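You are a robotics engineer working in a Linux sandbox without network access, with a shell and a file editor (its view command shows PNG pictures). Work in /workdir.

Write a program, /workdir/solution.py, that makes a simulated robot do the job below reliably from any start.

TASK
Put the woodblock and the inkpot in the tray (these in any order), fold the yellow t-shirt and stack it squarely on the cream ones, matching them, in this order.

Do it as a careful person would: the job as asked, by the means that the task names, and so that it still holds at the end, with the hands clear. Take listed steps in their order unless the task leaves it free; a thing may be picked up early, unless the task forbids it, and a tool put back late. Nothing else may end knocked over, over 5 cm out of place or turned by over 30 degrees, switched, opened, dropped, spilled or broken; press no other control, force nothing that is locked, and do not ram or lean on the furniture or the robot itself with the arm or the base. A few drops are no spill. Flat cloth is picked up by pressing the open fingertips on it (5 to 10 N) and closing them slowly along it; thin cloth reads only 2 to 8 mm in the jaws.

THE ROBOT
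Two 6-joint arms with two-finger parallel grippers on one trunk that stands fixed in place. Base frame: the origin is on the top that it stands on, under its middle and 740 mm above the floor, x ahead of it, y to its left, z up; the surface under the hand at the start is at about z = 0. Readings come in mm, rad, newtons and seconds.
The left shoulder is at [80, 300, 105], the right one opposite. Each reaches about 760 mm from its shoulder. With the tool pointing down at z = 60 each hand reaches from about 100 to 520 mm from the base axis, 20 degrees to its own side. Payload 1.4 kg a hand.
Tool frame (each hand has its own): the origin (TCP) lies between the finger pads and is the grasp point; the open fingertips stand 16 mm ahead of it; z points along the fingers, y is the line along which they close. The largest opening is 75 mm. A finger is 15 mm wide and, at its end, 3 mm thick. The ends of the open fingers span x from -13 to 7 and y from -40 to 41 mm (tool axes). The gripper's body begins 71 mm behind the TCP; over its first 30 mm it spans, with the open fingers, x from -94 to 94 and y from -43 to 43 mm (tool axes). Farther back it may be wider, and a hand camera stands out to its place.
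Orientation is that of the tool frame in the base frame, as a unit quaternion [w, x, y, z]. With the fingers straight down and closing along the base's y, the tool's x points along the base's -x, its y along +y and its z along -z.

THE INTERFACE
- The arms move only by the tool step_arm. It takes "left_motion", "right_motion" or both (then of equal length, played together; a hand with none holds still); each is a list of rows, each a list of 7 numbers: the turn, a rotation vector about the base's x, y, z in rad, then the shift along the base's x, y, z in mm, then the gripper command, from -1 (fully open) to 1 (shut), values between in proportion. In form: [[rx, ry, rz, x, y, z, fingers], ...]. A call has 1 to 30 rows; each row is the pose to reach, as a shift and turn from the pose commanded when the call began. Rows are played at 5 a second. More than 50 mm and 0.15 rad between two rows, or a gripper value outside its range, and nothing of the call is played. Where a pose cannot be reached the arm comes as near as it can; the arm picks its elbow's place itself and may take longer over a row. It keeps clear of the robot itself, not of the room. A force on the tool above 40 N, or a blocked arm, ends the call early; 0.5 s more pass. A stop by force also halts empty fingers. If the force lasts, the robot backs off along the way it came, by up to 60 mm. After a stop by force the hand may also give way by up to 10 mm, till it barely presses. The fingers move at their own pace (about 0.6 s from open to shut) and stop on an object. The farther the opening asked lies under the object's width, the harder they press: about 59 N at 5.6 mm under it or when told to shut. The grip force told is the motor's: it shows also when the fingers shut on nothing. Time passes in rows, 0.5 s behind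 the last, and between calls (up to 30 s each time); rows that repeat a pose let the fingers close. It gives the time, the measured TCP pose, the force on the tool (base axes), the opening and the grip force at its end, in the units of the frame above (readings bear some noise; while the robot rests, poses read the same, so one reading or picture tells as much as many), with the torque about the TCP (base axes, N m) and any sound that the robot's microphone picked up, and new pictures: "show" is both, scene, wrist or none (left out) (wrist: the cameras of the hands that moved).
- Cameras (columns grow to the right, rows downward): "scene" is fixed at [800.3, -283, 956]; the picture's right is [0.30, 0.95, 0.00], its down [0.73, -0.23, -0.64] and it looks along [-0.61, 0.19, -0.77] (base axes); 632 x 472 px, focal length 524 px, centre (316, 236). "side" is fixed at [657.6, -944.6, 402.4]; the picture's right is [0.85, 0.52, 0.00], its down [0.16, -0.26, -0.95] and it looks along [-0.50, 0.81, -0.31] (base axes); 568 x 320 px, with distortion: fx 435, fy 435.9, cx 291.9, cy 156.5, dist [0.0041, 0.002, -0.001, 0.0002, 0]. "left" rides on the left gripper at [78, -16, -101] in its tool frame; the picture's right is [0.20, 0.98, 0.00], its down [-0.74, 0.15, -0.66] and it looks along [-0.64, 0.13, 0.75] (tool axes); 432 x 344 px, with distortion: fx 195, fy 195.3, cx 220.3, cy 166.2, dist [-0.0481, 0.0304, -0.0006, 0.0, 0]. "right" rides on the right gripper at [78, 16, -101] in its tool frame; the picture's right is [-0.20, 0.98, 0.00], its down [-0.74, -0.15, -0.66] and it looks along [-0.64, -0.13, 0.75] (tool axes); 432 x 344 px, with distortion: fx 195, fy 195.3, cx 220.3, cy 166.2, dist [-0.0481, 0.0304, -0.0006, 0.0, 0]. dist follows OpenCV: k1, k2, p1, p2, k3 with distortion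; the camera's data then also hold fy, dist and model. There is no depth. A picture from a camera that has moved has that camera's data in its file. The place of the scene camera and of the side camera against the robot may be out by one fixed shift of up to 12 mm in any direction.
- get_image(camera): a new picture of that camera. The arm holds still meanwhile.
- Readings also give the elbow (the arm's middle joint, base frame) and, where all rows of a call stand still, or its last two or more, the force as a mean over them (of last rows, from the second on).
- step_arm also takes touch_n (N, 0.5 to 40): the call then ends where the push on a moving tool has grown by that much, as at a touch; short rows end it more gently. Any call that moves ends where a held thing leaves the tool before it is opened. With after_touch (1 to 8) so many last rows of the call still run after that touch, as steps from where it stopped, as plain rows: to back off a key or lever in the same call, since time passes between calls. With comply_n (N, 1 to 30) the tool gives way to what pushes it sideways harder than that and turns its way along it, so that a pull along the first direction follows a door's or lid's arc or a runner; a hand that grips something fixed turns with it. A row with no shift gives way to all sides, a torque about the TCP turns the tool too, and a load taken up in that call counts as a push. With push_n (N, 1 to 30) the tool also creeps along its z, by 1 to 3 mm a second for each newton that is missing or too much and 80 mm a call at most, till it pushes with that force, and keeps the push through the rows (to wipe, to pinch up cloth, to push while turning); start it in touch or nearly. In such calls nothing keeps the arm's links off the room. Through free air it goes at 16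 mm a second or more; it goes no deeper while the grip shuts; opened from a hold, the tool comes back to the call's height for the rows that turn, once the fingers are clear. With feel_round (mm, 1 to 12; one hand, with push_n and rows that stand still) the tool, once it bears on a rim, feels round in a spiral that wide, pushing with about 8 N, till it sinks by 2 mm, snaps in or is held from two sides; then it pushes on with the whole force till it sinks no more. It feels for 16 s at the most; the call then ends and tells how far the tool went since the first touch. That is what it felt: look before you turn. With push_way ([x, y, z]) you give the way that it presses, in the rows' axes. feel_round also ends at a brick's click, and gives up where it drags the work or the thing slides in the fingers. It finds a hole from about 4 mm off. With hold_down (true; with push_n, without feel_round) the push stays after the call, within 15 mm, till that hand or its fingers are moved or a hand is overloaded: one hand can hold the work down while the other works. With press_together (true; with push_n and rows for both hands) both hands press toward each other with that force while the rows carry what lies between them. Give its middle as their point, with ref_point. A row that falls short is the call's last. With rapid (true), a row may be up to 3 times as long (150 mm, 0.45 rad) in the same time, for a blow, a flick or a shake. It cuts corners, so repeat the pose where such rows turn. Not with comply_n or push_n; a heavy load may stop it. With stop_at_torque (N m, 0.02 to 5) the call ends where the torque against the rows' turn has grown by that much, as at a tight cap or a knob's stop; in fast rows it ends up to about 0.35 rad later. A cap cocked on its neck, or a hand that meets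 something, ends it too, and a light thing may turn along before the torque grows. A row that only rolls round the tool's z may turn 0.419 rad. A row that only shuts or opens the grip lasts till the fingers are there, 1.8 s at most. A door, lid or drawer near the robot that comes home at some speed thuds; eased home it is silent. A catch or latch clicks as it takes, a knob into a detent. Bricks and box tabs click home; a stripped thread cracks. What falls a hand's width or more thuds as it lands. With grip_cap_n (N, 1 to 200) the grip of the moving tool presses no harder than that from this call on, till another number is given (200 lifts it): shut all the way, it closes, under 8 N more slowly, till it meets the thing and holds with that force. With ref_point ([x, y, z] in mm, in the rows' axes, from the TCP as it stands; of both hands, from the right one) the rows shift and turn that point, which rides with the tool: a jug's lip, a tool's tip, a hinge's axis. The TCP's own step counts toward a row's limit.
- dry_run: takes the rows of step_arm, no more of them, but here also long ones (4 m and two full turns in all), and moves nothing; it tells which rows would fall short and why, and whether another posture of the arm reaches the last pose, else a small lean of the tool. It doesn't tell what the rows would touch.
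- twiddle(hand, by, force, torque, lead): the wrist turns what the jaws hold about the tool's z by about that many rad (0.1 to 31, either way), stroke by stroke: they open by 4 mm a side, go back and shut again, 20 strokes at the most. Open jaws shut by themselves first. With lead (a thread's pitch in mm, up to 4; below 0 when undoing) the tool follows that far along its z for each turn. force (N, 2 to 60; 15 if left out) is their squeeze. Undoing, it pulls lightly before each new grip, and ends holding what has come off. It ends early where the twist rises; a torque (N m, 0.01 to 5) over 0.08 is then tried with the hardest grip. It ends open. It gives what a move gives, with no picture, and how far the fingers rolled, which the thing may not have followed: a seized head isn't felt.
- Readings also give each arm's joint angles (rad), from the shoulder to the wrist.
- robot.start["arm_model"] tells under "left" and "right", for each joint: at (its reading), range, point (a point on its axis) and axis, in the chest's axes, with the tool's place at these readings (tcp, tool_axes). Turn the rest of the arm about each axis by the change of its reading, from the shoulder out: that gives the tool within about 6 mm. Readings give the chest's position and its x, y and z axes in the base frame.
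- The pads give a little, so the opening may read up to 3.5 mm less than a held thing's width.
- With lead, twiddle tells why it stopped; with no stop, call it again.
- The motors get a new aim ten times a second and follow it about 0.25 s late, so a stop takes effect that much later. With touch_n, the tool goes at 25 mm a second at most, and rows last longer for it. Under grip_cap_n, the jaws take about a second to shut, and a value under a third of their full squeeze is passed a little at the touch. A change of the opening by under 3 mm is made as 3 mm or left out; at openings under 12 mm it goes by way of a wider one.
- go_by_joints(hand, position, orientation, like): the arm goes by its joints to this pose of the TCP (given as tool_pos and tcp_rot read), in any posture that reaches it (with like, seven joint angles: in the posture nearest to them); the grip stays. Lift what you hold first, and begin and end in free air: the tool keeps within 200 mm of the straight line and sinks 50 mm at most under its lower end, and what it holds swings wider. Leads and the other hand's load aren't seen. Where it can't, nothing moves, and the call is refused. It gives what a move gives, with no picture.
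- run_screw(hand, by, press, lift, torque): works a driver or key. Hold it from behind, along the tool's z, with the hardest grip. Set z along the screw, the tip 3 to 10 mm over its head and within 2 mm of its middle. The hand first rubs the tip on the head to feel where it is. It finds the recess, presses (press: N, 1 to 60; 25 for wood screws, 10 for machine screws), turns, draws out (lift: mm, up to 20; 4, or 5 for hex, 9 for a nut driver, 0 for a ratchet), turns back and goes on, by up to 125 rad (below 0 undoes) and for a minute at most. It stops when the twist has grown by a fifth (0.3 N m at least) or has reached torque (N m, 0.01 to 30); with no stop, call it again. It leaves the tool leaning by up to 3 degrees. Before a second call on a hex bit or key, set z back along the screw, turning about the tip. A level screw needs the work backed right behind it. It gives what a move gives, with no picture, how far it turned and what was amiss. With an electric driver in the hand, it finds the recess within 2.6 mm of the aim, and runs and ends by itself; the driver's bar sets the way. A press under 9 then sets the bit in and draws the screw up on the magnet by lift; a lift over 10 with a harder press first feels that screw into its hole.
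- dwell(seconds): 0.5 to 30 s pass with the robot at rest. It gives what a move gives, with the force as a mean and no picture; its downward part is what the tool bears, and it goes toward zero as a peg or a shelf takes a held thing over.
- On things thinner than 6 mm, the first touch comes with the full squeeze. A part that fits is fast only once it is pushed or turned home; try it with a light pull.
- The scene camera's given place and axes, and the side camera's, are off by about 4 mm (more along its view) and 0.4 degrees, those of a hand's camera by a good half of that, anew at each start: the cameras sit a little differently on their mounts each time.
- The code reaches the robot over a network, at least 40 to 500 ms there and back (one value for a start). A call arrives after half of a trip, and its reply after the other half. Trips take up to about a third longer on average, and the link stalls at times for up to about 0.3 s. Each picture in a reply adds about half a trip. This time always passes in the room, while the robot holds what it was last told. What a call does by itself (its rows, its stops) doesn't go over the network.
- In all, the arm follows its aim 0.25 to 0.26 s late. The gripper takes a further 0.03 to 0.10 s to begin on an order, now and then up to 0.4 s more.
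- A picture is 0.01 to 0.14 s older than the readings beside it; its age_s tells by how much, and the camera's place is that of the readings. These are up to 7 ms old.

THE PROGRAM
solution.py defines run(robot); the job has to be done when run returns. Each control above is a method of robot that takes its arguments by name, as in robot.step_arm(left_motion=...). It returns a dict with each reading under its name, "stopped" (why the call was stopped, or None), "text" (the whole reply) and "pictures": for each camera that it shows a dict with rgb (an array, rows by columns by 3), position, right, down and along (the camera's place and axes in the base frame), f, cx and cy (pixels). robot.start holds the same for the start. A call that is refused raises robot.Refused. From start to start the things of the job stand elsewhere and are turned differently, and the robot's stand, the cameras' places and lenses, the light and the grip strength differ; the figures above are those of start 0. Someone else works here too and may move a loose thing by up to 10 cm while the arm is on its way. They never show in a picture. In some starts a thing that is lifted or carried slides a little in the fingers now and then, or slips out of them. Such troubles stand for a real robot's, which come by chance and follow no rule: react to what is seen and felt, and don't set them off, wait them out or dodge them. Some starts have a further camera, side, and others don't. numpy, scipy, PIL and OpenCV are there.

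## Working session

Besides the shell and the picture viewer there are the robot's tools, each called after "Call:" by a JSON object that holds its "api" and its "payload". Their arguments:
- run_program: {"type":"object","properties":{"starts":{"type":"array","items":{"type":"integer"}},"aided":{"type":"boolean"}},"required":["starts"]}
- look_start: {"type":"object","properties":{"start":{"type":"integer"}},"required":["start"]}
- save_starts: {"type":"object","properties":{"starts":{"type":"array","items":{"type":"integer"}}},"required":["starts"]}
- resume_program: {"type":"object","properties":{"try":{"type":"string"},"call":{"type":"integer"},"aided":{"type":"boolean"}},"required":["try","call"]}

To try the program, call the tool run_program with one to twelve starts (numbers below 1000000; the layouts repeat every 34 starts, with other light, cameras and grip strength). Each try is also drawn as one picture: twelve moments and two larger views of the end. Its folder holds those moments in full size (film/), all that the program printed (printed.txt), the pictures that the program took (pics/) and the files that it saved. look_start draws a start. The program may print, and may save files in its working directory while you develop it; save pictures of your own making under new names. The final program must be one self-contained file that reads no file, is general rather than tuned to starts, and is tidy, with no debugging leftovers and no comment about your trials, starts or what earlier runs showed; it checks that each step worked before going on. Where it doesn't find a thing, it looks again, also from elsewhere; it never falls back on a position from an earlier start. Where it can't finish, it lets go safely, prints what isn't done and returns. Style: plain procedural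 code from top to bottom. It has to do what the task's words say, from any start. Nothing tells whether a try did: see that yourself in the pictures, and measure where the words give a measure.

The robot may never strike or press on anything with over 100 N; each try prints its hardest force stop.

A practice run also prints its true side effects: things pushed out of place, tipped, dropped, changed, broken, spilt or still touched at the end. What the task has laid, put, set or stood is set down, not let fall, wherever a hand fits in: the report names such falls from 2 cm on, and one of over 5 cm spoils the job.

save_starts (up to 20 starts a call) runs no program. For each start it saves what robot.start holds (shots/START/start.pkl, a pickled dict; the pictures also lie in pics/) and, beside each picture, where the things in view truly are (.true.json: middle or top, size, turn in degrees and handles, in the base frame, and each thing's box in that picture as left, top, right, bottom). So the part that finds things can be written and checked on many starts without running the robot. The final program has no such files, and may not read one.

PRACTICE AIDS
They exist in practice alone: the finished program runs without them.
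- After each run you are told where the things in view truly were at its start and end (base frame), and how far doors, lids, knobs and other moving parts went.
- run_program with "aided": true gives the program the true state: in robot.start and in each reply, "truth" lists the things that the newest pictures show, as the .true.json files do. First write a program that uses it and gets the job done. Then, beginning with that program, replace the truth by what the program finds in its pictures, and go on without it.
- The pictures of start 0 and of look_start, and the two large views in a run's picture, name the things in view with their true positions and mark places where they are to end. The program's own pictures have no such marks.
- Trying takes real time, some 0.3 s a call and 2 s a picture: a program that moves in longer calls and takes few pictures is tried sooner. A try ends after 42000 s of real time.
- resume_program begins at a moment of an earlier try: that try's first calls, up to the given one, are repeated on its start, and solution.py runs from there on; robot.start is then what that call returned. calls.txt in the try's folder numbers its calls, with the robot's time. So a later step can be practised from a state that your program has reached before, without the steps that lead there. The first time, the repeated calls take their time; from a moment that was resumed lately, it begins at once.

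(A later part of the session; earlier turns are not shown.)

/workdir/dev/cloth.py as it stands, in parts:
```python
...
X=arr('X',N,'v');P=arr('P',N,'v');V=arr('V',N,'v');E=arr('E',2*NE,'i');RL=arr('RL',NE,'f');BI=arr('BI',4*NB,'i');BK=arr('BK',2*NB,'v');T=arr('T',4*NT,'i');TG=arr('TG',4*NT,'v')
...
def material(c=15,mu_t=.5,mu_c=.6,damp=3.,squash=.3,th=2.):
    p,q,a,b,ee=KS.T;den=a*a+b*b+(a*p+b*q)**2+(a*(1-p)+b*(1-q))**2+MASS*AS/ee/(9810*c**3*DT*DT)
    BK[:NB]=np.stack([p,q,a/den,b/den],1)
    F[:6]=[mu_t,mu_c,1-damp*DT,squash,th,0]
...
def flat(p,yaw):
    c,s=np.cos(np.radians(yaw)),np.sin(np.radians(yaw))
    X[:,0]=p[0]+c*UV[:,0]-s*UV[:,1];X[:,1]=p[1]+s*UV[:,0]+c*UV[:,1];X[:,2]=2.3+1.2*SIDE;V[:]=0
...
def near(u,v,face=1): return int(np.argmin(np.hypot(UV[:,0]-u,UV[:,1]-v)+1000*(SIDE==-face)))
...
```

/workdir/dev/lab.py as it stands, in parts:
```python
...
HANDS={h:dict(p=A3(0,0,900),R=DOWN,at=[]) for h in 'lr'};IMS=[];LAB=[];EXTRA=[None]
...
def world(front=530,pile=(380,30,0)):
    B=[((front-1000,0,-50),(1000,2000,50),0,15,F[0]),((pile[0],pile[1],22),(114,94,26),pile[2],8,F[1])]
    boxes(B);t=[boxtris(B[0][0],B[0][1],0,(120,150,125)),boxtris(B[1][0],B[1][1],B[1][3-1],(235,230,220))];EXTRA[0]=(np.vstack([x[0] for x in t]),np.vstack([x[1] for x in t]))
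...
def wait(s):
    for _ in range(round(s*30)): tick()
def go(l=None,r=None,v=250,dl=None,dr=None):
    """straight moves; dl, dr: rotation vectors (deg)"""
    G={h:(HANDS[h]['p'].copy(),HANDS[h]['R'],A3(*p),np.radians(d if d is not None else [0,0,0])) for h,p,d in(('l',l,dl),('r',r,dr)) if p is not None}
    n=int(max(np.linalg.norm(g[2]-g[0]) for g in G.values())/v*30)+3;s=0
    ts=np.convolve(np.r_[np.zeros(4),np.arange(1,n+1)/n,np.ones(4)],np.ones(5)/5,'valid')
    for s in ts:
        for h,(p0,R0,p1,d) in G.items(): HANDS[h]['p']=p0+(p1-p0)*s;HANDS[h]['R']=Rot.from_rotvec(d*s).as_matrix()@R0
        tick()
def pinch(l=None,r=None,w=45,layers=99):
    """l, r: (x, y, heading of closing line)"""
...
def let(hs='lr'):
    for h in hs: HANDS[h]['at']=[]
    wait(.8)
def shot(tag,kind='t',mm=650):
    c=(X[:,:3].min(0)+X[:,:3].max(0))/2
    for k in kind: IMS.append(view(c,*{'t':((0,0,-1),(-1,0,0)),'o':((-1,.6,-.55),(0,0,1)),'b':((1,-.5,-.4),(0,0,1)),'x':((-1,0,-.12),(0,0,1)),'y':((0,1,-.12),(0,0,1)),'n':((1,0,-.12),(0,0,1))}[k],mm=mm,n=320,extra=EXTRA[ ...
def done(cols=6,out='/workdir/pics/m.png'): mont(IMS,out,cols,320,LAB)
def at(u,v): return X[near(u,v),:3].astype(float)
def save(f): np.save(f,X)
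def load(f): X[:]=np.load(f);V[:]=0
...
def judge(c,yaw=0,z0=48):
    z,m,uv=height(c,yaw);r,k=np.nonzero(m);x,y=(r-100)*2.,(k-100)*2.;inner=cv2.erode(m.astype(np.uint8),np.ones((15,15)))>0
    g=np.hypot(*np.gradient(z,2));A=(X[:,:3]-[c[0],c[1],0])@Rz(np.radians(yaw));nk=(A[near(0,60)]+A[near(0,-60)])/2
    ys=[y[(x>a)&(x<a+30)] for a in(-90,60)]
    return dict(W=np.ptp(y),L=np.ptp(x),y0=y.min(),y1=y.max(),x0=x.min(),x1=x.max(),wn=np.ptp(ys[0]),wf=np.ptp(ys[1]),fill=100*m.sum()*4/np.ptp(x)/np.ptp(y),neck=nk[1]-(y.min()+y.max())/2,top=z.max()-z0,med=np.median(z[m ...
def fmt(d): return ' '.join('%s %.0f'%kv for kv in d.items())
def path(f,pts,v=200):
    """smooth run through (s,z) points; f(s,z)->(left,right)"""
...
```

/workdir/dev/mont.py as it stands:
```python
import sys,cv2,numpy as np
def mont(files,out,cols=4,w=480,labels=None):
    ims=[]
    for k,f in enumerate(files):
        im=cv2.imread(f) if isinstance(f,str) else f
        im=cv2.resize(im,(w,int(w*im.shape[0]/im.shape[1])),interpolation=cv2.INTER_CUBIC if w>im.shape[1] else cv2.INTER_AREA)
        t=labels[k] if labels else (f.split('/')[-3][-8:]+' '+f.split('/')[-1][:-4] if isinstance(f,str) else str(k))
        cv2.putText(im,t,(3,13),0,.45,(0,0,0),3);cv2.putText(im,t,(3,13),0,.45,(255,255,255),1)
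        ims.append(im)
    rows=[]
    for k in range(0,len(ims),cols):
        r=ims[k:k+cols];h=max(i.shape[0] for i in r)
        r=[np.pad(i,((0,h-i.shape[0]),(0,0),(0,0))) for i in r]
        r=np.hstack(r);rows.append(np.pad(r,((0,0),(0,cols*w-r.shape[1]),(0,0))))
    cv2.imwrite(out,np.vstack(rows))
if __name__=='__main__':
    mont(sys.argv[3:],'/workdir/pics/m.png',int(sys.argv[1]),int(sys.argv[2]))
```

View /workdir/pics/m.png

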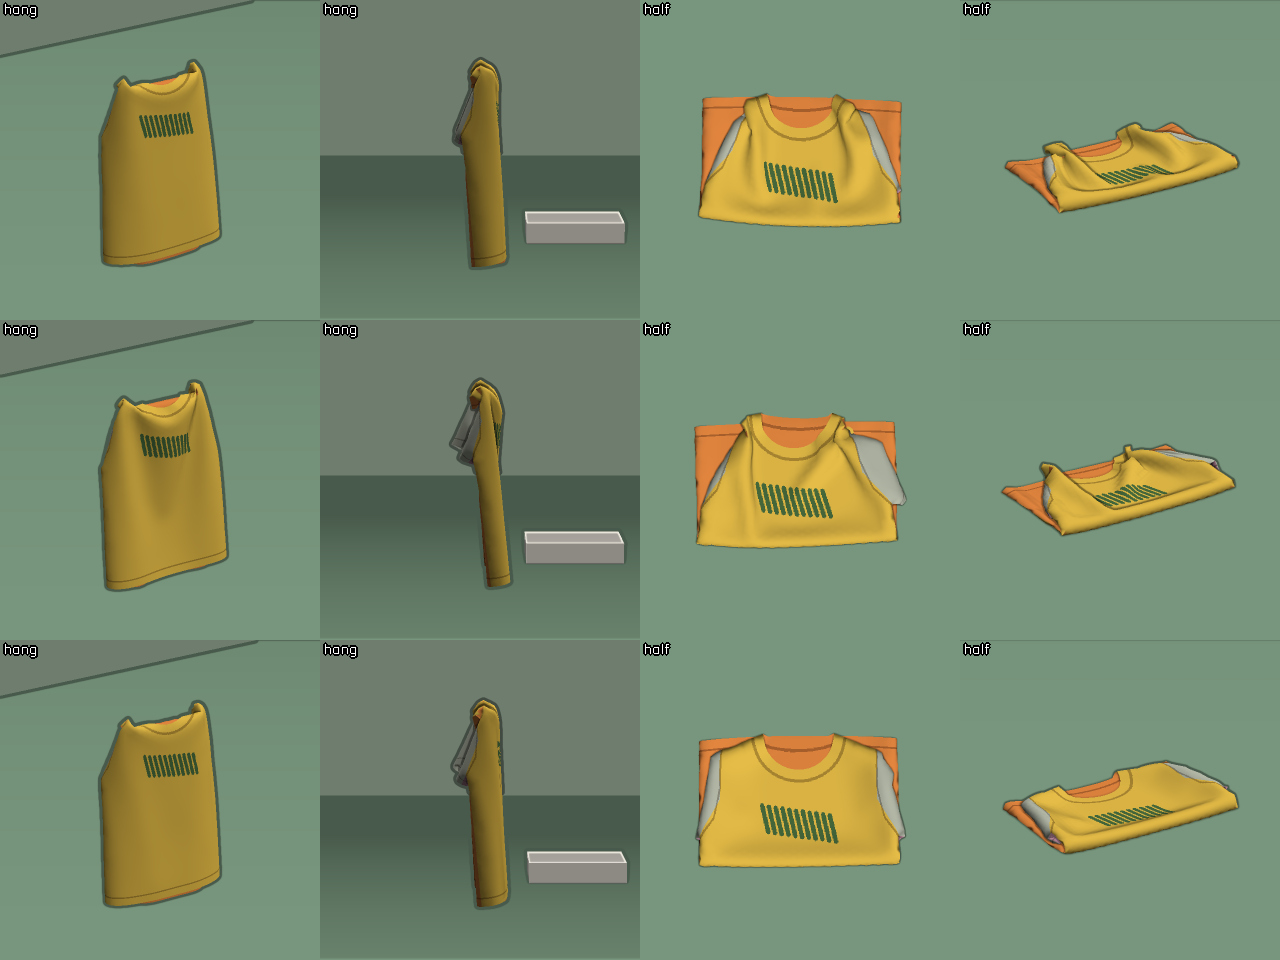

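```bash
cd /workdir/dev; cat > t3.py <<'E'
from lab import *
import sys
MAT=[(15,.5,.6),(13,.8,.4)];mi=int(sys.argv[1]);mat=MAT[mi]
for vi,(u,v,cl,w) in enumerate([(40,100,0,40),(48,125,0,40),(60,145,0,40),(48,128,90,40)]):
    material(*mat);world(900,(380,330,0));flat((150,-330),0);wait(.8)
    pinch((*at(u,v)[:2],cl),(*at(u,-v)[:2],cl),w=w);sep=2*v-(w if cl else 0)+3
    F2=lambda s,z,t=0:((230+s,-330+sep/2,z),(230+s,-330-sep/2,z),(0,-t,0));o=u-37
    go(*F2(100,460)[:2],dl=(0,-40,0),dr=(0,-40,0));go(*F2(-85,440)[:2]);wait(.7);shot('hang','o');print('hem',X[:,2].min())
    path(F2,[(-85,440-o,0),(-45,400-o,0),(195,185-o,0),(200,175-o,0),(25+o,30,-40),(15+o,20,-40)],220)
    let();shot('half %d %d %d'%(u,v,cl),'to',520);save('/tmp/H%d%d.npy'%(mi,vi))
    print(mat,'hem',(at(435,0)-230)[0].round(),(X[near(435,0,-1),0]-230).round(),'collar',(at(0,60)-230)[0].round(),'fold',(X[:,0].max()-230).round(),'top',X[:,2].max().round(),'sh',at(37,100).round(),at(37,-100).round())
done(3,'/tmp/o%d.png'%mi)
E
python3 t3.py 0 & python3 t3.py 1; wait; python3 mont.py 2 960 /tmp/o0.png /tmp/o1.png 2>/dev/null || python3 -c "
import cv2,numpy as np;cv2.imwrite('/workdir/pics/m.png',np.hstack([cv2.imread('/tmp/o%d.png'%k) for k in(0,1)]))"
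```

```text
hem 46.904934
(15, 0.5, 0.6) hem -44.0 -49.0 collar -28.0 fold 176.0 top 26.0 sh [ 236. -231.   15.] [ 233. -429.   15.]
hem 61.156605
(15, 0.5, 0.6) hem -32.0 -41.0 collar 31.0 fold 175.0 top 29.0 sh [ 237. -236.   17.] [ 236. -426.   17.]
hem 72.824814
(15, 0.5, 0.6) hem -31.0 -41.0 collar 62.0 fold 176.0 top 30.0 sh [ 262. -233.    5.] [ 263. -426.    5.]
hem 69.14124
(15, 0.5, 0.6) hem -24.0 -32.0 collar -24.0 fold 187.0 top 32.0 sh [ 239. -236.   13.] [ 237. -432.   18.]
hem 45.96501
(13, 0.8, 0.4) hem -56.0 -57.0 collar -26.0 fold 172.0 top 29.0 sh [ 236. -231.   16.] [ 237. -428.   12.]
hem 60.683228
(13, 0.8, 0.4) hem -48.0 -51.0 collar 33.0 fold 172.0 top 33.0 sh [ 243. -232.   17.] [ 238. -424.   18.]
hem 72.12093
(13, 0.8, 0.4) hem -39.0 -45.0 collar 58.0 fold 175.0 top 30.0 sh [ 260. -234.    6.] [ 259. -426.    5.]
hem 67.998856
(13, 0.8, 0.4) hem -28.0 -34.0 collar -19.0 fold 187.0 top 40.0 sh [ 245. -235.   15.] [ 242. -428.   16.]
```

View /workdir/pics/m.png

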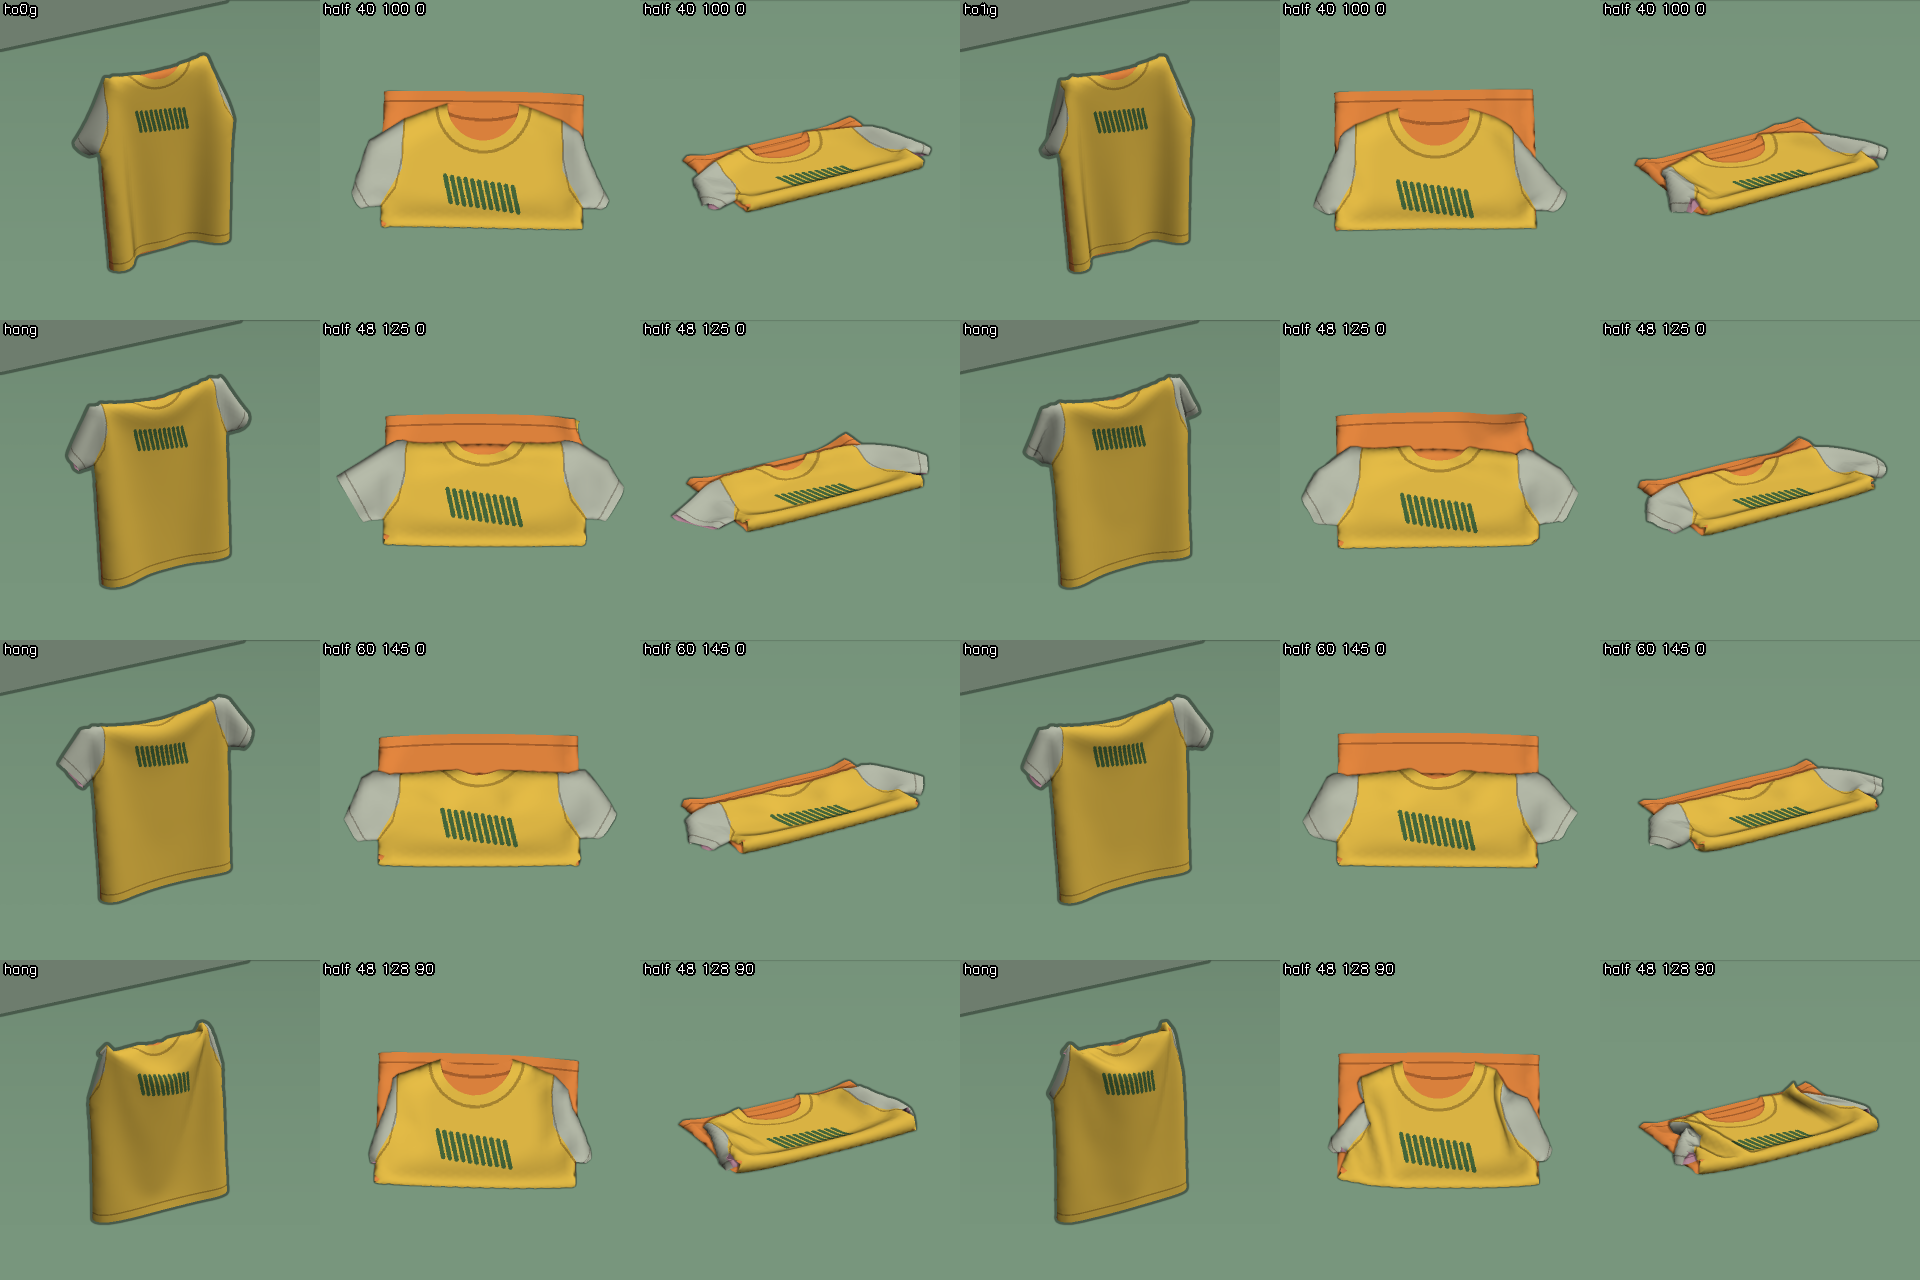

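```bash
cd /workdir/dev; cat > t4.py <<'E'
from lab import *
import sys,os
MAT=[(15,.5,.6),(13,.8,.4),(17,.4,.8)];mi=int(sys.argv[1]);mat=MAT[mi];material(*mat);px,py=380,130;world(900,(px,py,0))
f='/tmp/G%d.npy'%mi
if not os.path.exists(f):
    flat((150,-330),0);wait(.8);u,v=34,100
    pinch((*at(u,v)[:2],0),(*at(u,-v)[:2],0),w=40);sep=2*v+3
    F2=lambda s,z,t=0:((230+s,-330+sep/2,z),(230+s,-330-sep/2,z),(0,-t,0))
    go(*F2(100,460)[:2],dl=(0,-40,0),dr=(0,-40,0));go(*F2(-60,440)[:2]);wait(.7)
    path(F2,[(-60,440,0),(-25,402,0),(200,185,0),(205,175,0),(10,30,-40),(0,22,-40)],220);let();save(f)
    print('hem',(at(435,0)-230)[0].round(),'collar',(at(0,60)-230)[0].round(),'fold',(X[:,0].max()-230).round())
    load(f);x0,x1=at(0,60)[0],X[:,0].max();yc=at(100,0)[1]
    pinch((x1-27,yc+88,90),(x0+38,yc+88,90),w=45);d=x1-27-x0-38;xn=px-112+38;xf=xn+d
    go((x1-27,yc,380),(x0+38,yc,380));go((xf,py+90,410),(xn,py+90,410));wait(1);print('low',X[:,2].min())
    import pickle;pickle.dump((X.copy(),HANDS,xn,xf),open(f+'.pkl','wb'))
import pickle
for name,pts in eval(open('/tmp/var.txt').read()).items():
    x,H,xn,xf=pickle.load(open(f+'.pkl','rb'));X[:]=x;V[:]=0;HANDS.update(H)
    F2=lambda s,z,t=0:((xf,py+s,48+z),(xn,py+s,48+z),(-t,0,0))
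    path(F2,[(90,362,0)]+pts[0],200);shot('turn','x',450);path(F2,pts[0][-1:]+pts[1],200)
    let();shot(name,'tx',330);print(mi,name,fmt(judge((px,py))))
done(3,'/tmp/o%d.png'%mi)
E
cat > /tmp/var.txt <<'E'
{'a':([(70,335,0),(-100,180,0)],[(70,35,0),(72,28,0)]),
'early':([(60,325,0),(-30,245,0),(-65,190,0)],[(-50,130,0),(70,35,0),(72,28,0)]),
'arc':([(70,335,0),(-100,180,0)],[(0,130,0),(70,45,0),(72,28,0)]),
'tilt':([(70,335,0),(-100,180,0)],[(75,35,50),(80,26,60)]),
}
E
cat > two.sh <<'E'
s=$1;shift;A=${1:-0};B=${2:-1};python3 $s $A > /tmp/l0 & python3 $s $B > /tmp/l1; wait; cat /tmp/l0 /tmp/l1; python3 -c "
import cv2,numpy as np;cv2.imwrite('/workdir/pics/m.png',np.hstack([cv2.imread('/tmp/o%d.png'%k) for k in($A,$B)]))"
E
time bash two.sh t4.py
```

```text
hem -23.0 collar -49.0 fold 174.0
low 92.718475
0 a W 200 L 222 y0 -92 y1 108 x0 -114 x1 108 wn 194 wf 194 fill 94 neck 2 top 41 med 24 sd 6 steep 2
0 early W 202 L 228 y0 -94 y1 108 x0 -118 x1 110 wn 192 wf 198 fill 91 neck 7 top 44 med 23 sd 7 steep 4
0 arc W 212 L 220 y0 -96 y1 116 x0 -114 x1 106 wn 208 wf 206 fill 95 neck -7 top 50 med 22 sd 7 steep 2
0 tilt W 196 L 226 y0 -94 y1 102 x0 -114 x1 112 wn 190 wf 190 fill 93 neck 7 top 45 med 24 sd 6 steep 2
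hem -36.0 collar -39.0 fold 174.0
low 90.412895
1 a W 198 L 214 y0 -98 y1 100 x0 -114 x1 100 wn 190 wf 188 fill 94 neck -4 top 54 med 22 sd 7 steep 11
1 early W 200 L 218 y0 -96 y1 104 x0 -118 x1 100 wn 192 wf 192 fill 91 neck 2 top 43 med 22 sd 6 steep 4
1 arc W 208 L 218 y0 -96 y1 112 x0 -118 x1 100 wn 198 wf 202 fill 92 neck -12 top 48 med 22 sd 7 steep 10
1 tilt W 194 L 212 y0 -96 y1 98 x0 -112 x1 100 wn 186 wf 182 fill 94 neck 3 top 57 med 23 sd 6 steep 11
real	0m40.854s
user	1m20.218s
sys	0m0.304s
```

View /workdir/pics/m.png

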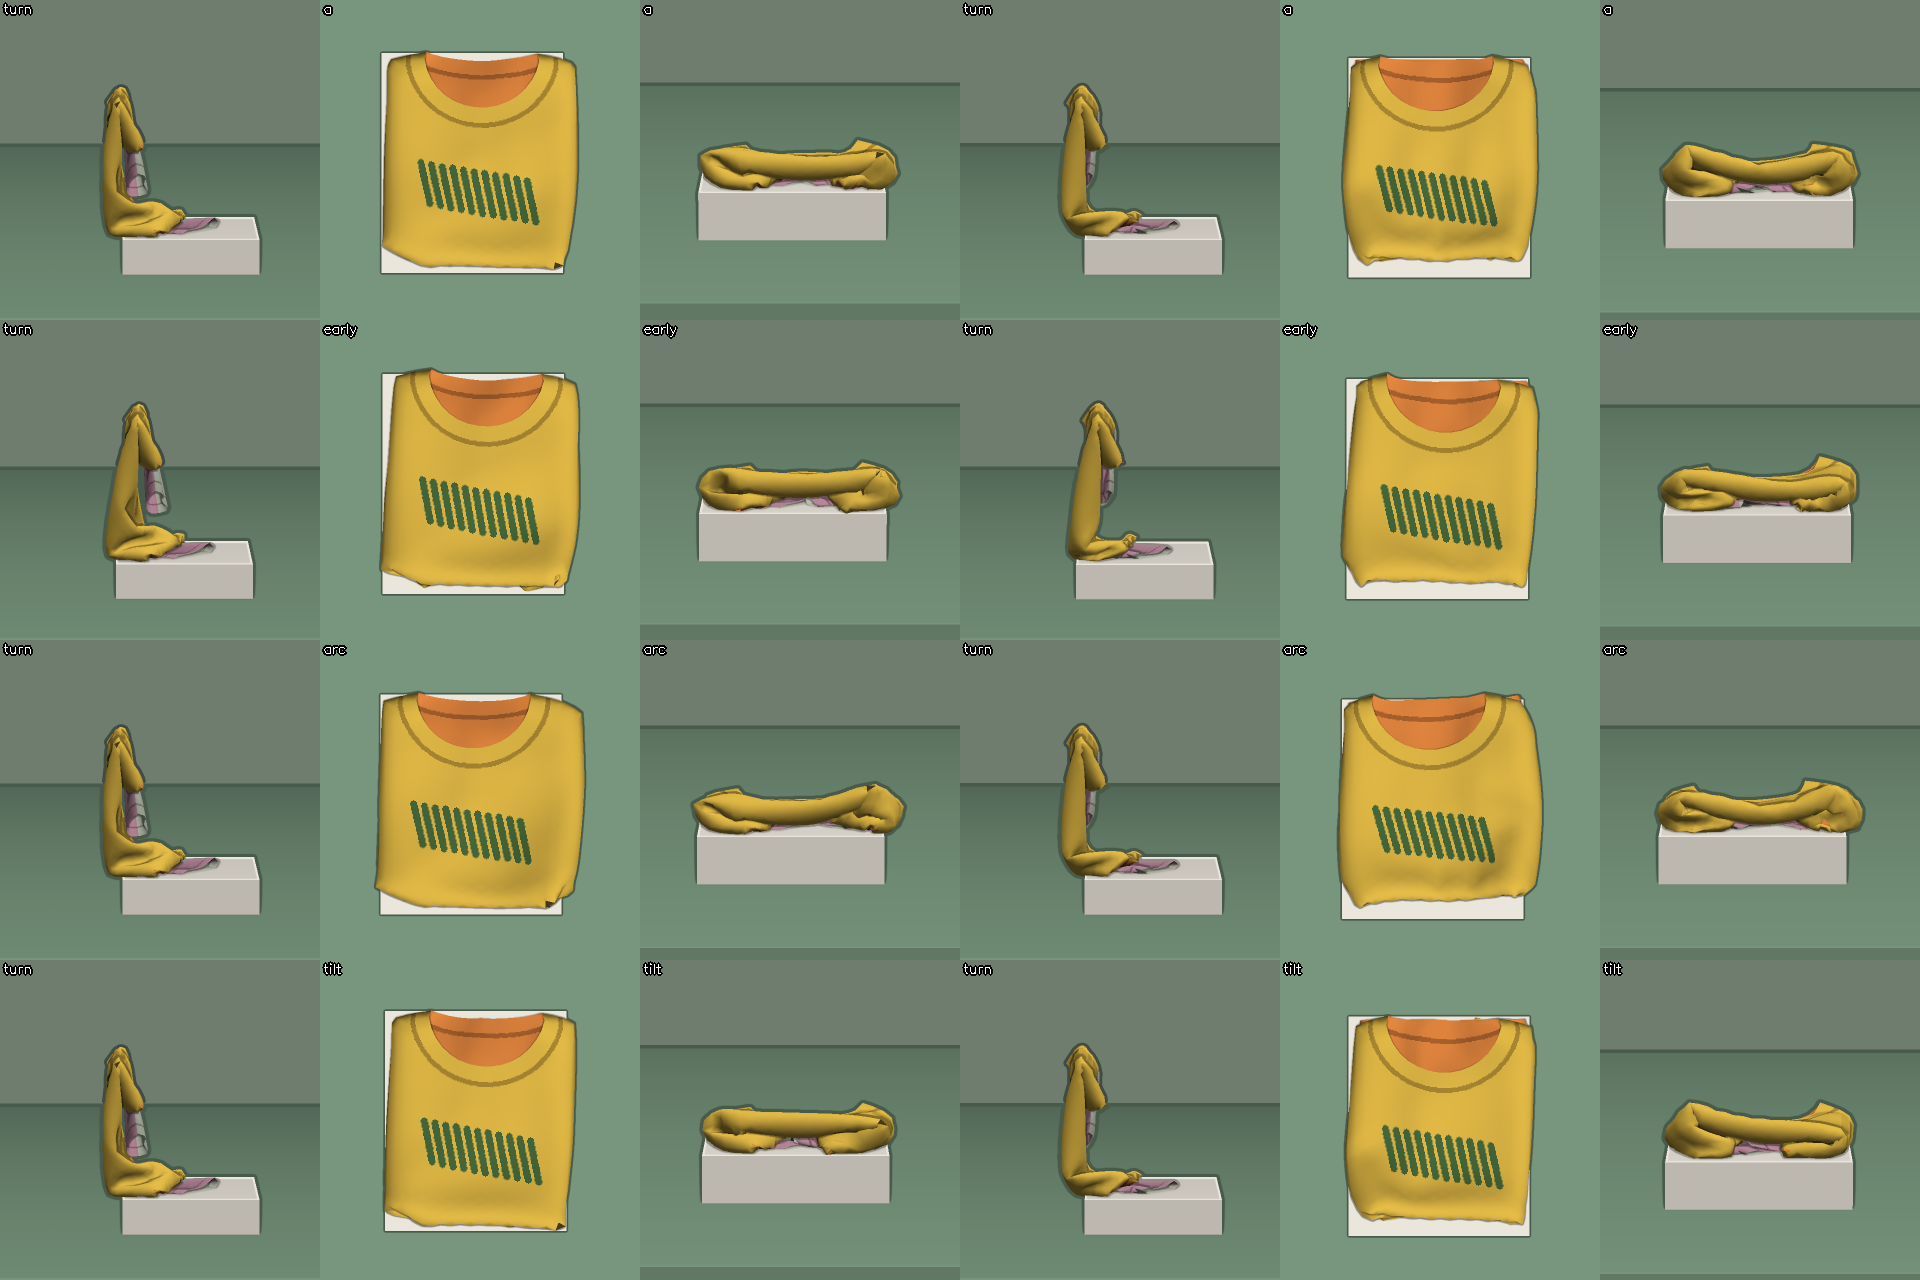

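```bash
cd /workdir; ls; ls dev
```

```text
dev
pics
runs
shots
solution.py
start0
truths.txt
cloth.py
fake.py
jit.py
kin.py
lab.py
lib0.py
lib1.py
mont.py
p1.py
p2.py
t1.py
t2.py
t3.py
t4.py
two.sh
util.py
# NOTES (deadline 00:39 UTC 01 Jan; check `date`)
## Simulator cost
- run_program: 12 starts run in PARALLEL, ~50 real s per sim s (30 alone); cloth at rest ~6. push_n pinches are very slow (4-13 sim s). Reply is ~1000 tokens/start + prints -> print little, log to log.pkl.
- A row out of reach ends the call with stopped=None (text has 'out of reach'); own IK in dev/kin.py matches readings.
- "arm would meet the robot's body" when right TCP is within ~150 mm of its base (60,-300).
## Layouts (34, shots/N has start.pkl + truth; truths.txt)
- heap has the same shape in all layouts (shift + yaw 142..177 of centre->neck). Heap frame u->neck: sleeve C corner (78,-98), other C corner (118,-27), sleeve D corner (-94,79); truth own C (72,-84), D (-72,61).
- table front edge x=480..580, right edge y=-770..-420; board right edge y=-162..+255 (mostly ~-110), pile y=-27..376, collar of the pile toward the robot. Arm plate x<100,y -400..-200.
- left arm pinch reach r<=640 from (60,300) (tilt<=35-40, camera low), tool-down reach 468.
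## Shirt: two-layer tube, body ~325 wide x ~440, sleeves droop, span ~500, fern on front. Target 189x229.
- run 004: right drags C to the left arm, left pinches C, right pinches D, lift+stretch (span 450-490), drag toward robot -> nearly flat, FRONT UP, collar (100 mm) flopped under, sleeve C often twisted. Hanging, front faces +x.
## Files: dev/kin.py (ik/fk), dev/lib1.py (motion lib), dev/util.py (proj, topview, log, pics), dev/mont.py, dev/fake.py
## Context 2: use 23:42 UTC 31 Dec as the hard deadline.
P8 (primary): A drag C, B sleeve hang+lay, mid-pinch half fold (2 hands, lay away from robot, chest up), pinch on side fold line (collar end + fold end), Z-lay on the pile.
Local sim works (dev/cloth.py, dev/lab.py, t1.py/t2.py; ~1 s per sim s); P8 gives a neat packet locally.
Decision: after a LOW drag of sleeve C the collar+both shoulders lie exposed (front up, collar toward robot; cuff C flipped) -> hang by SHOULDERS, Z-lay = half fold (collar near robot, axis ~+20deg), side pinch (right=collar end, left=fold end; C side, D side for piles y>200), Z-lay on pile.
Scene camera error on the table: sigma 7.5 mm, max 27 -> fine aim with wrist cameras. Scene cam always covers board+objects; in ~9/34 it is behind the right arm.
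```

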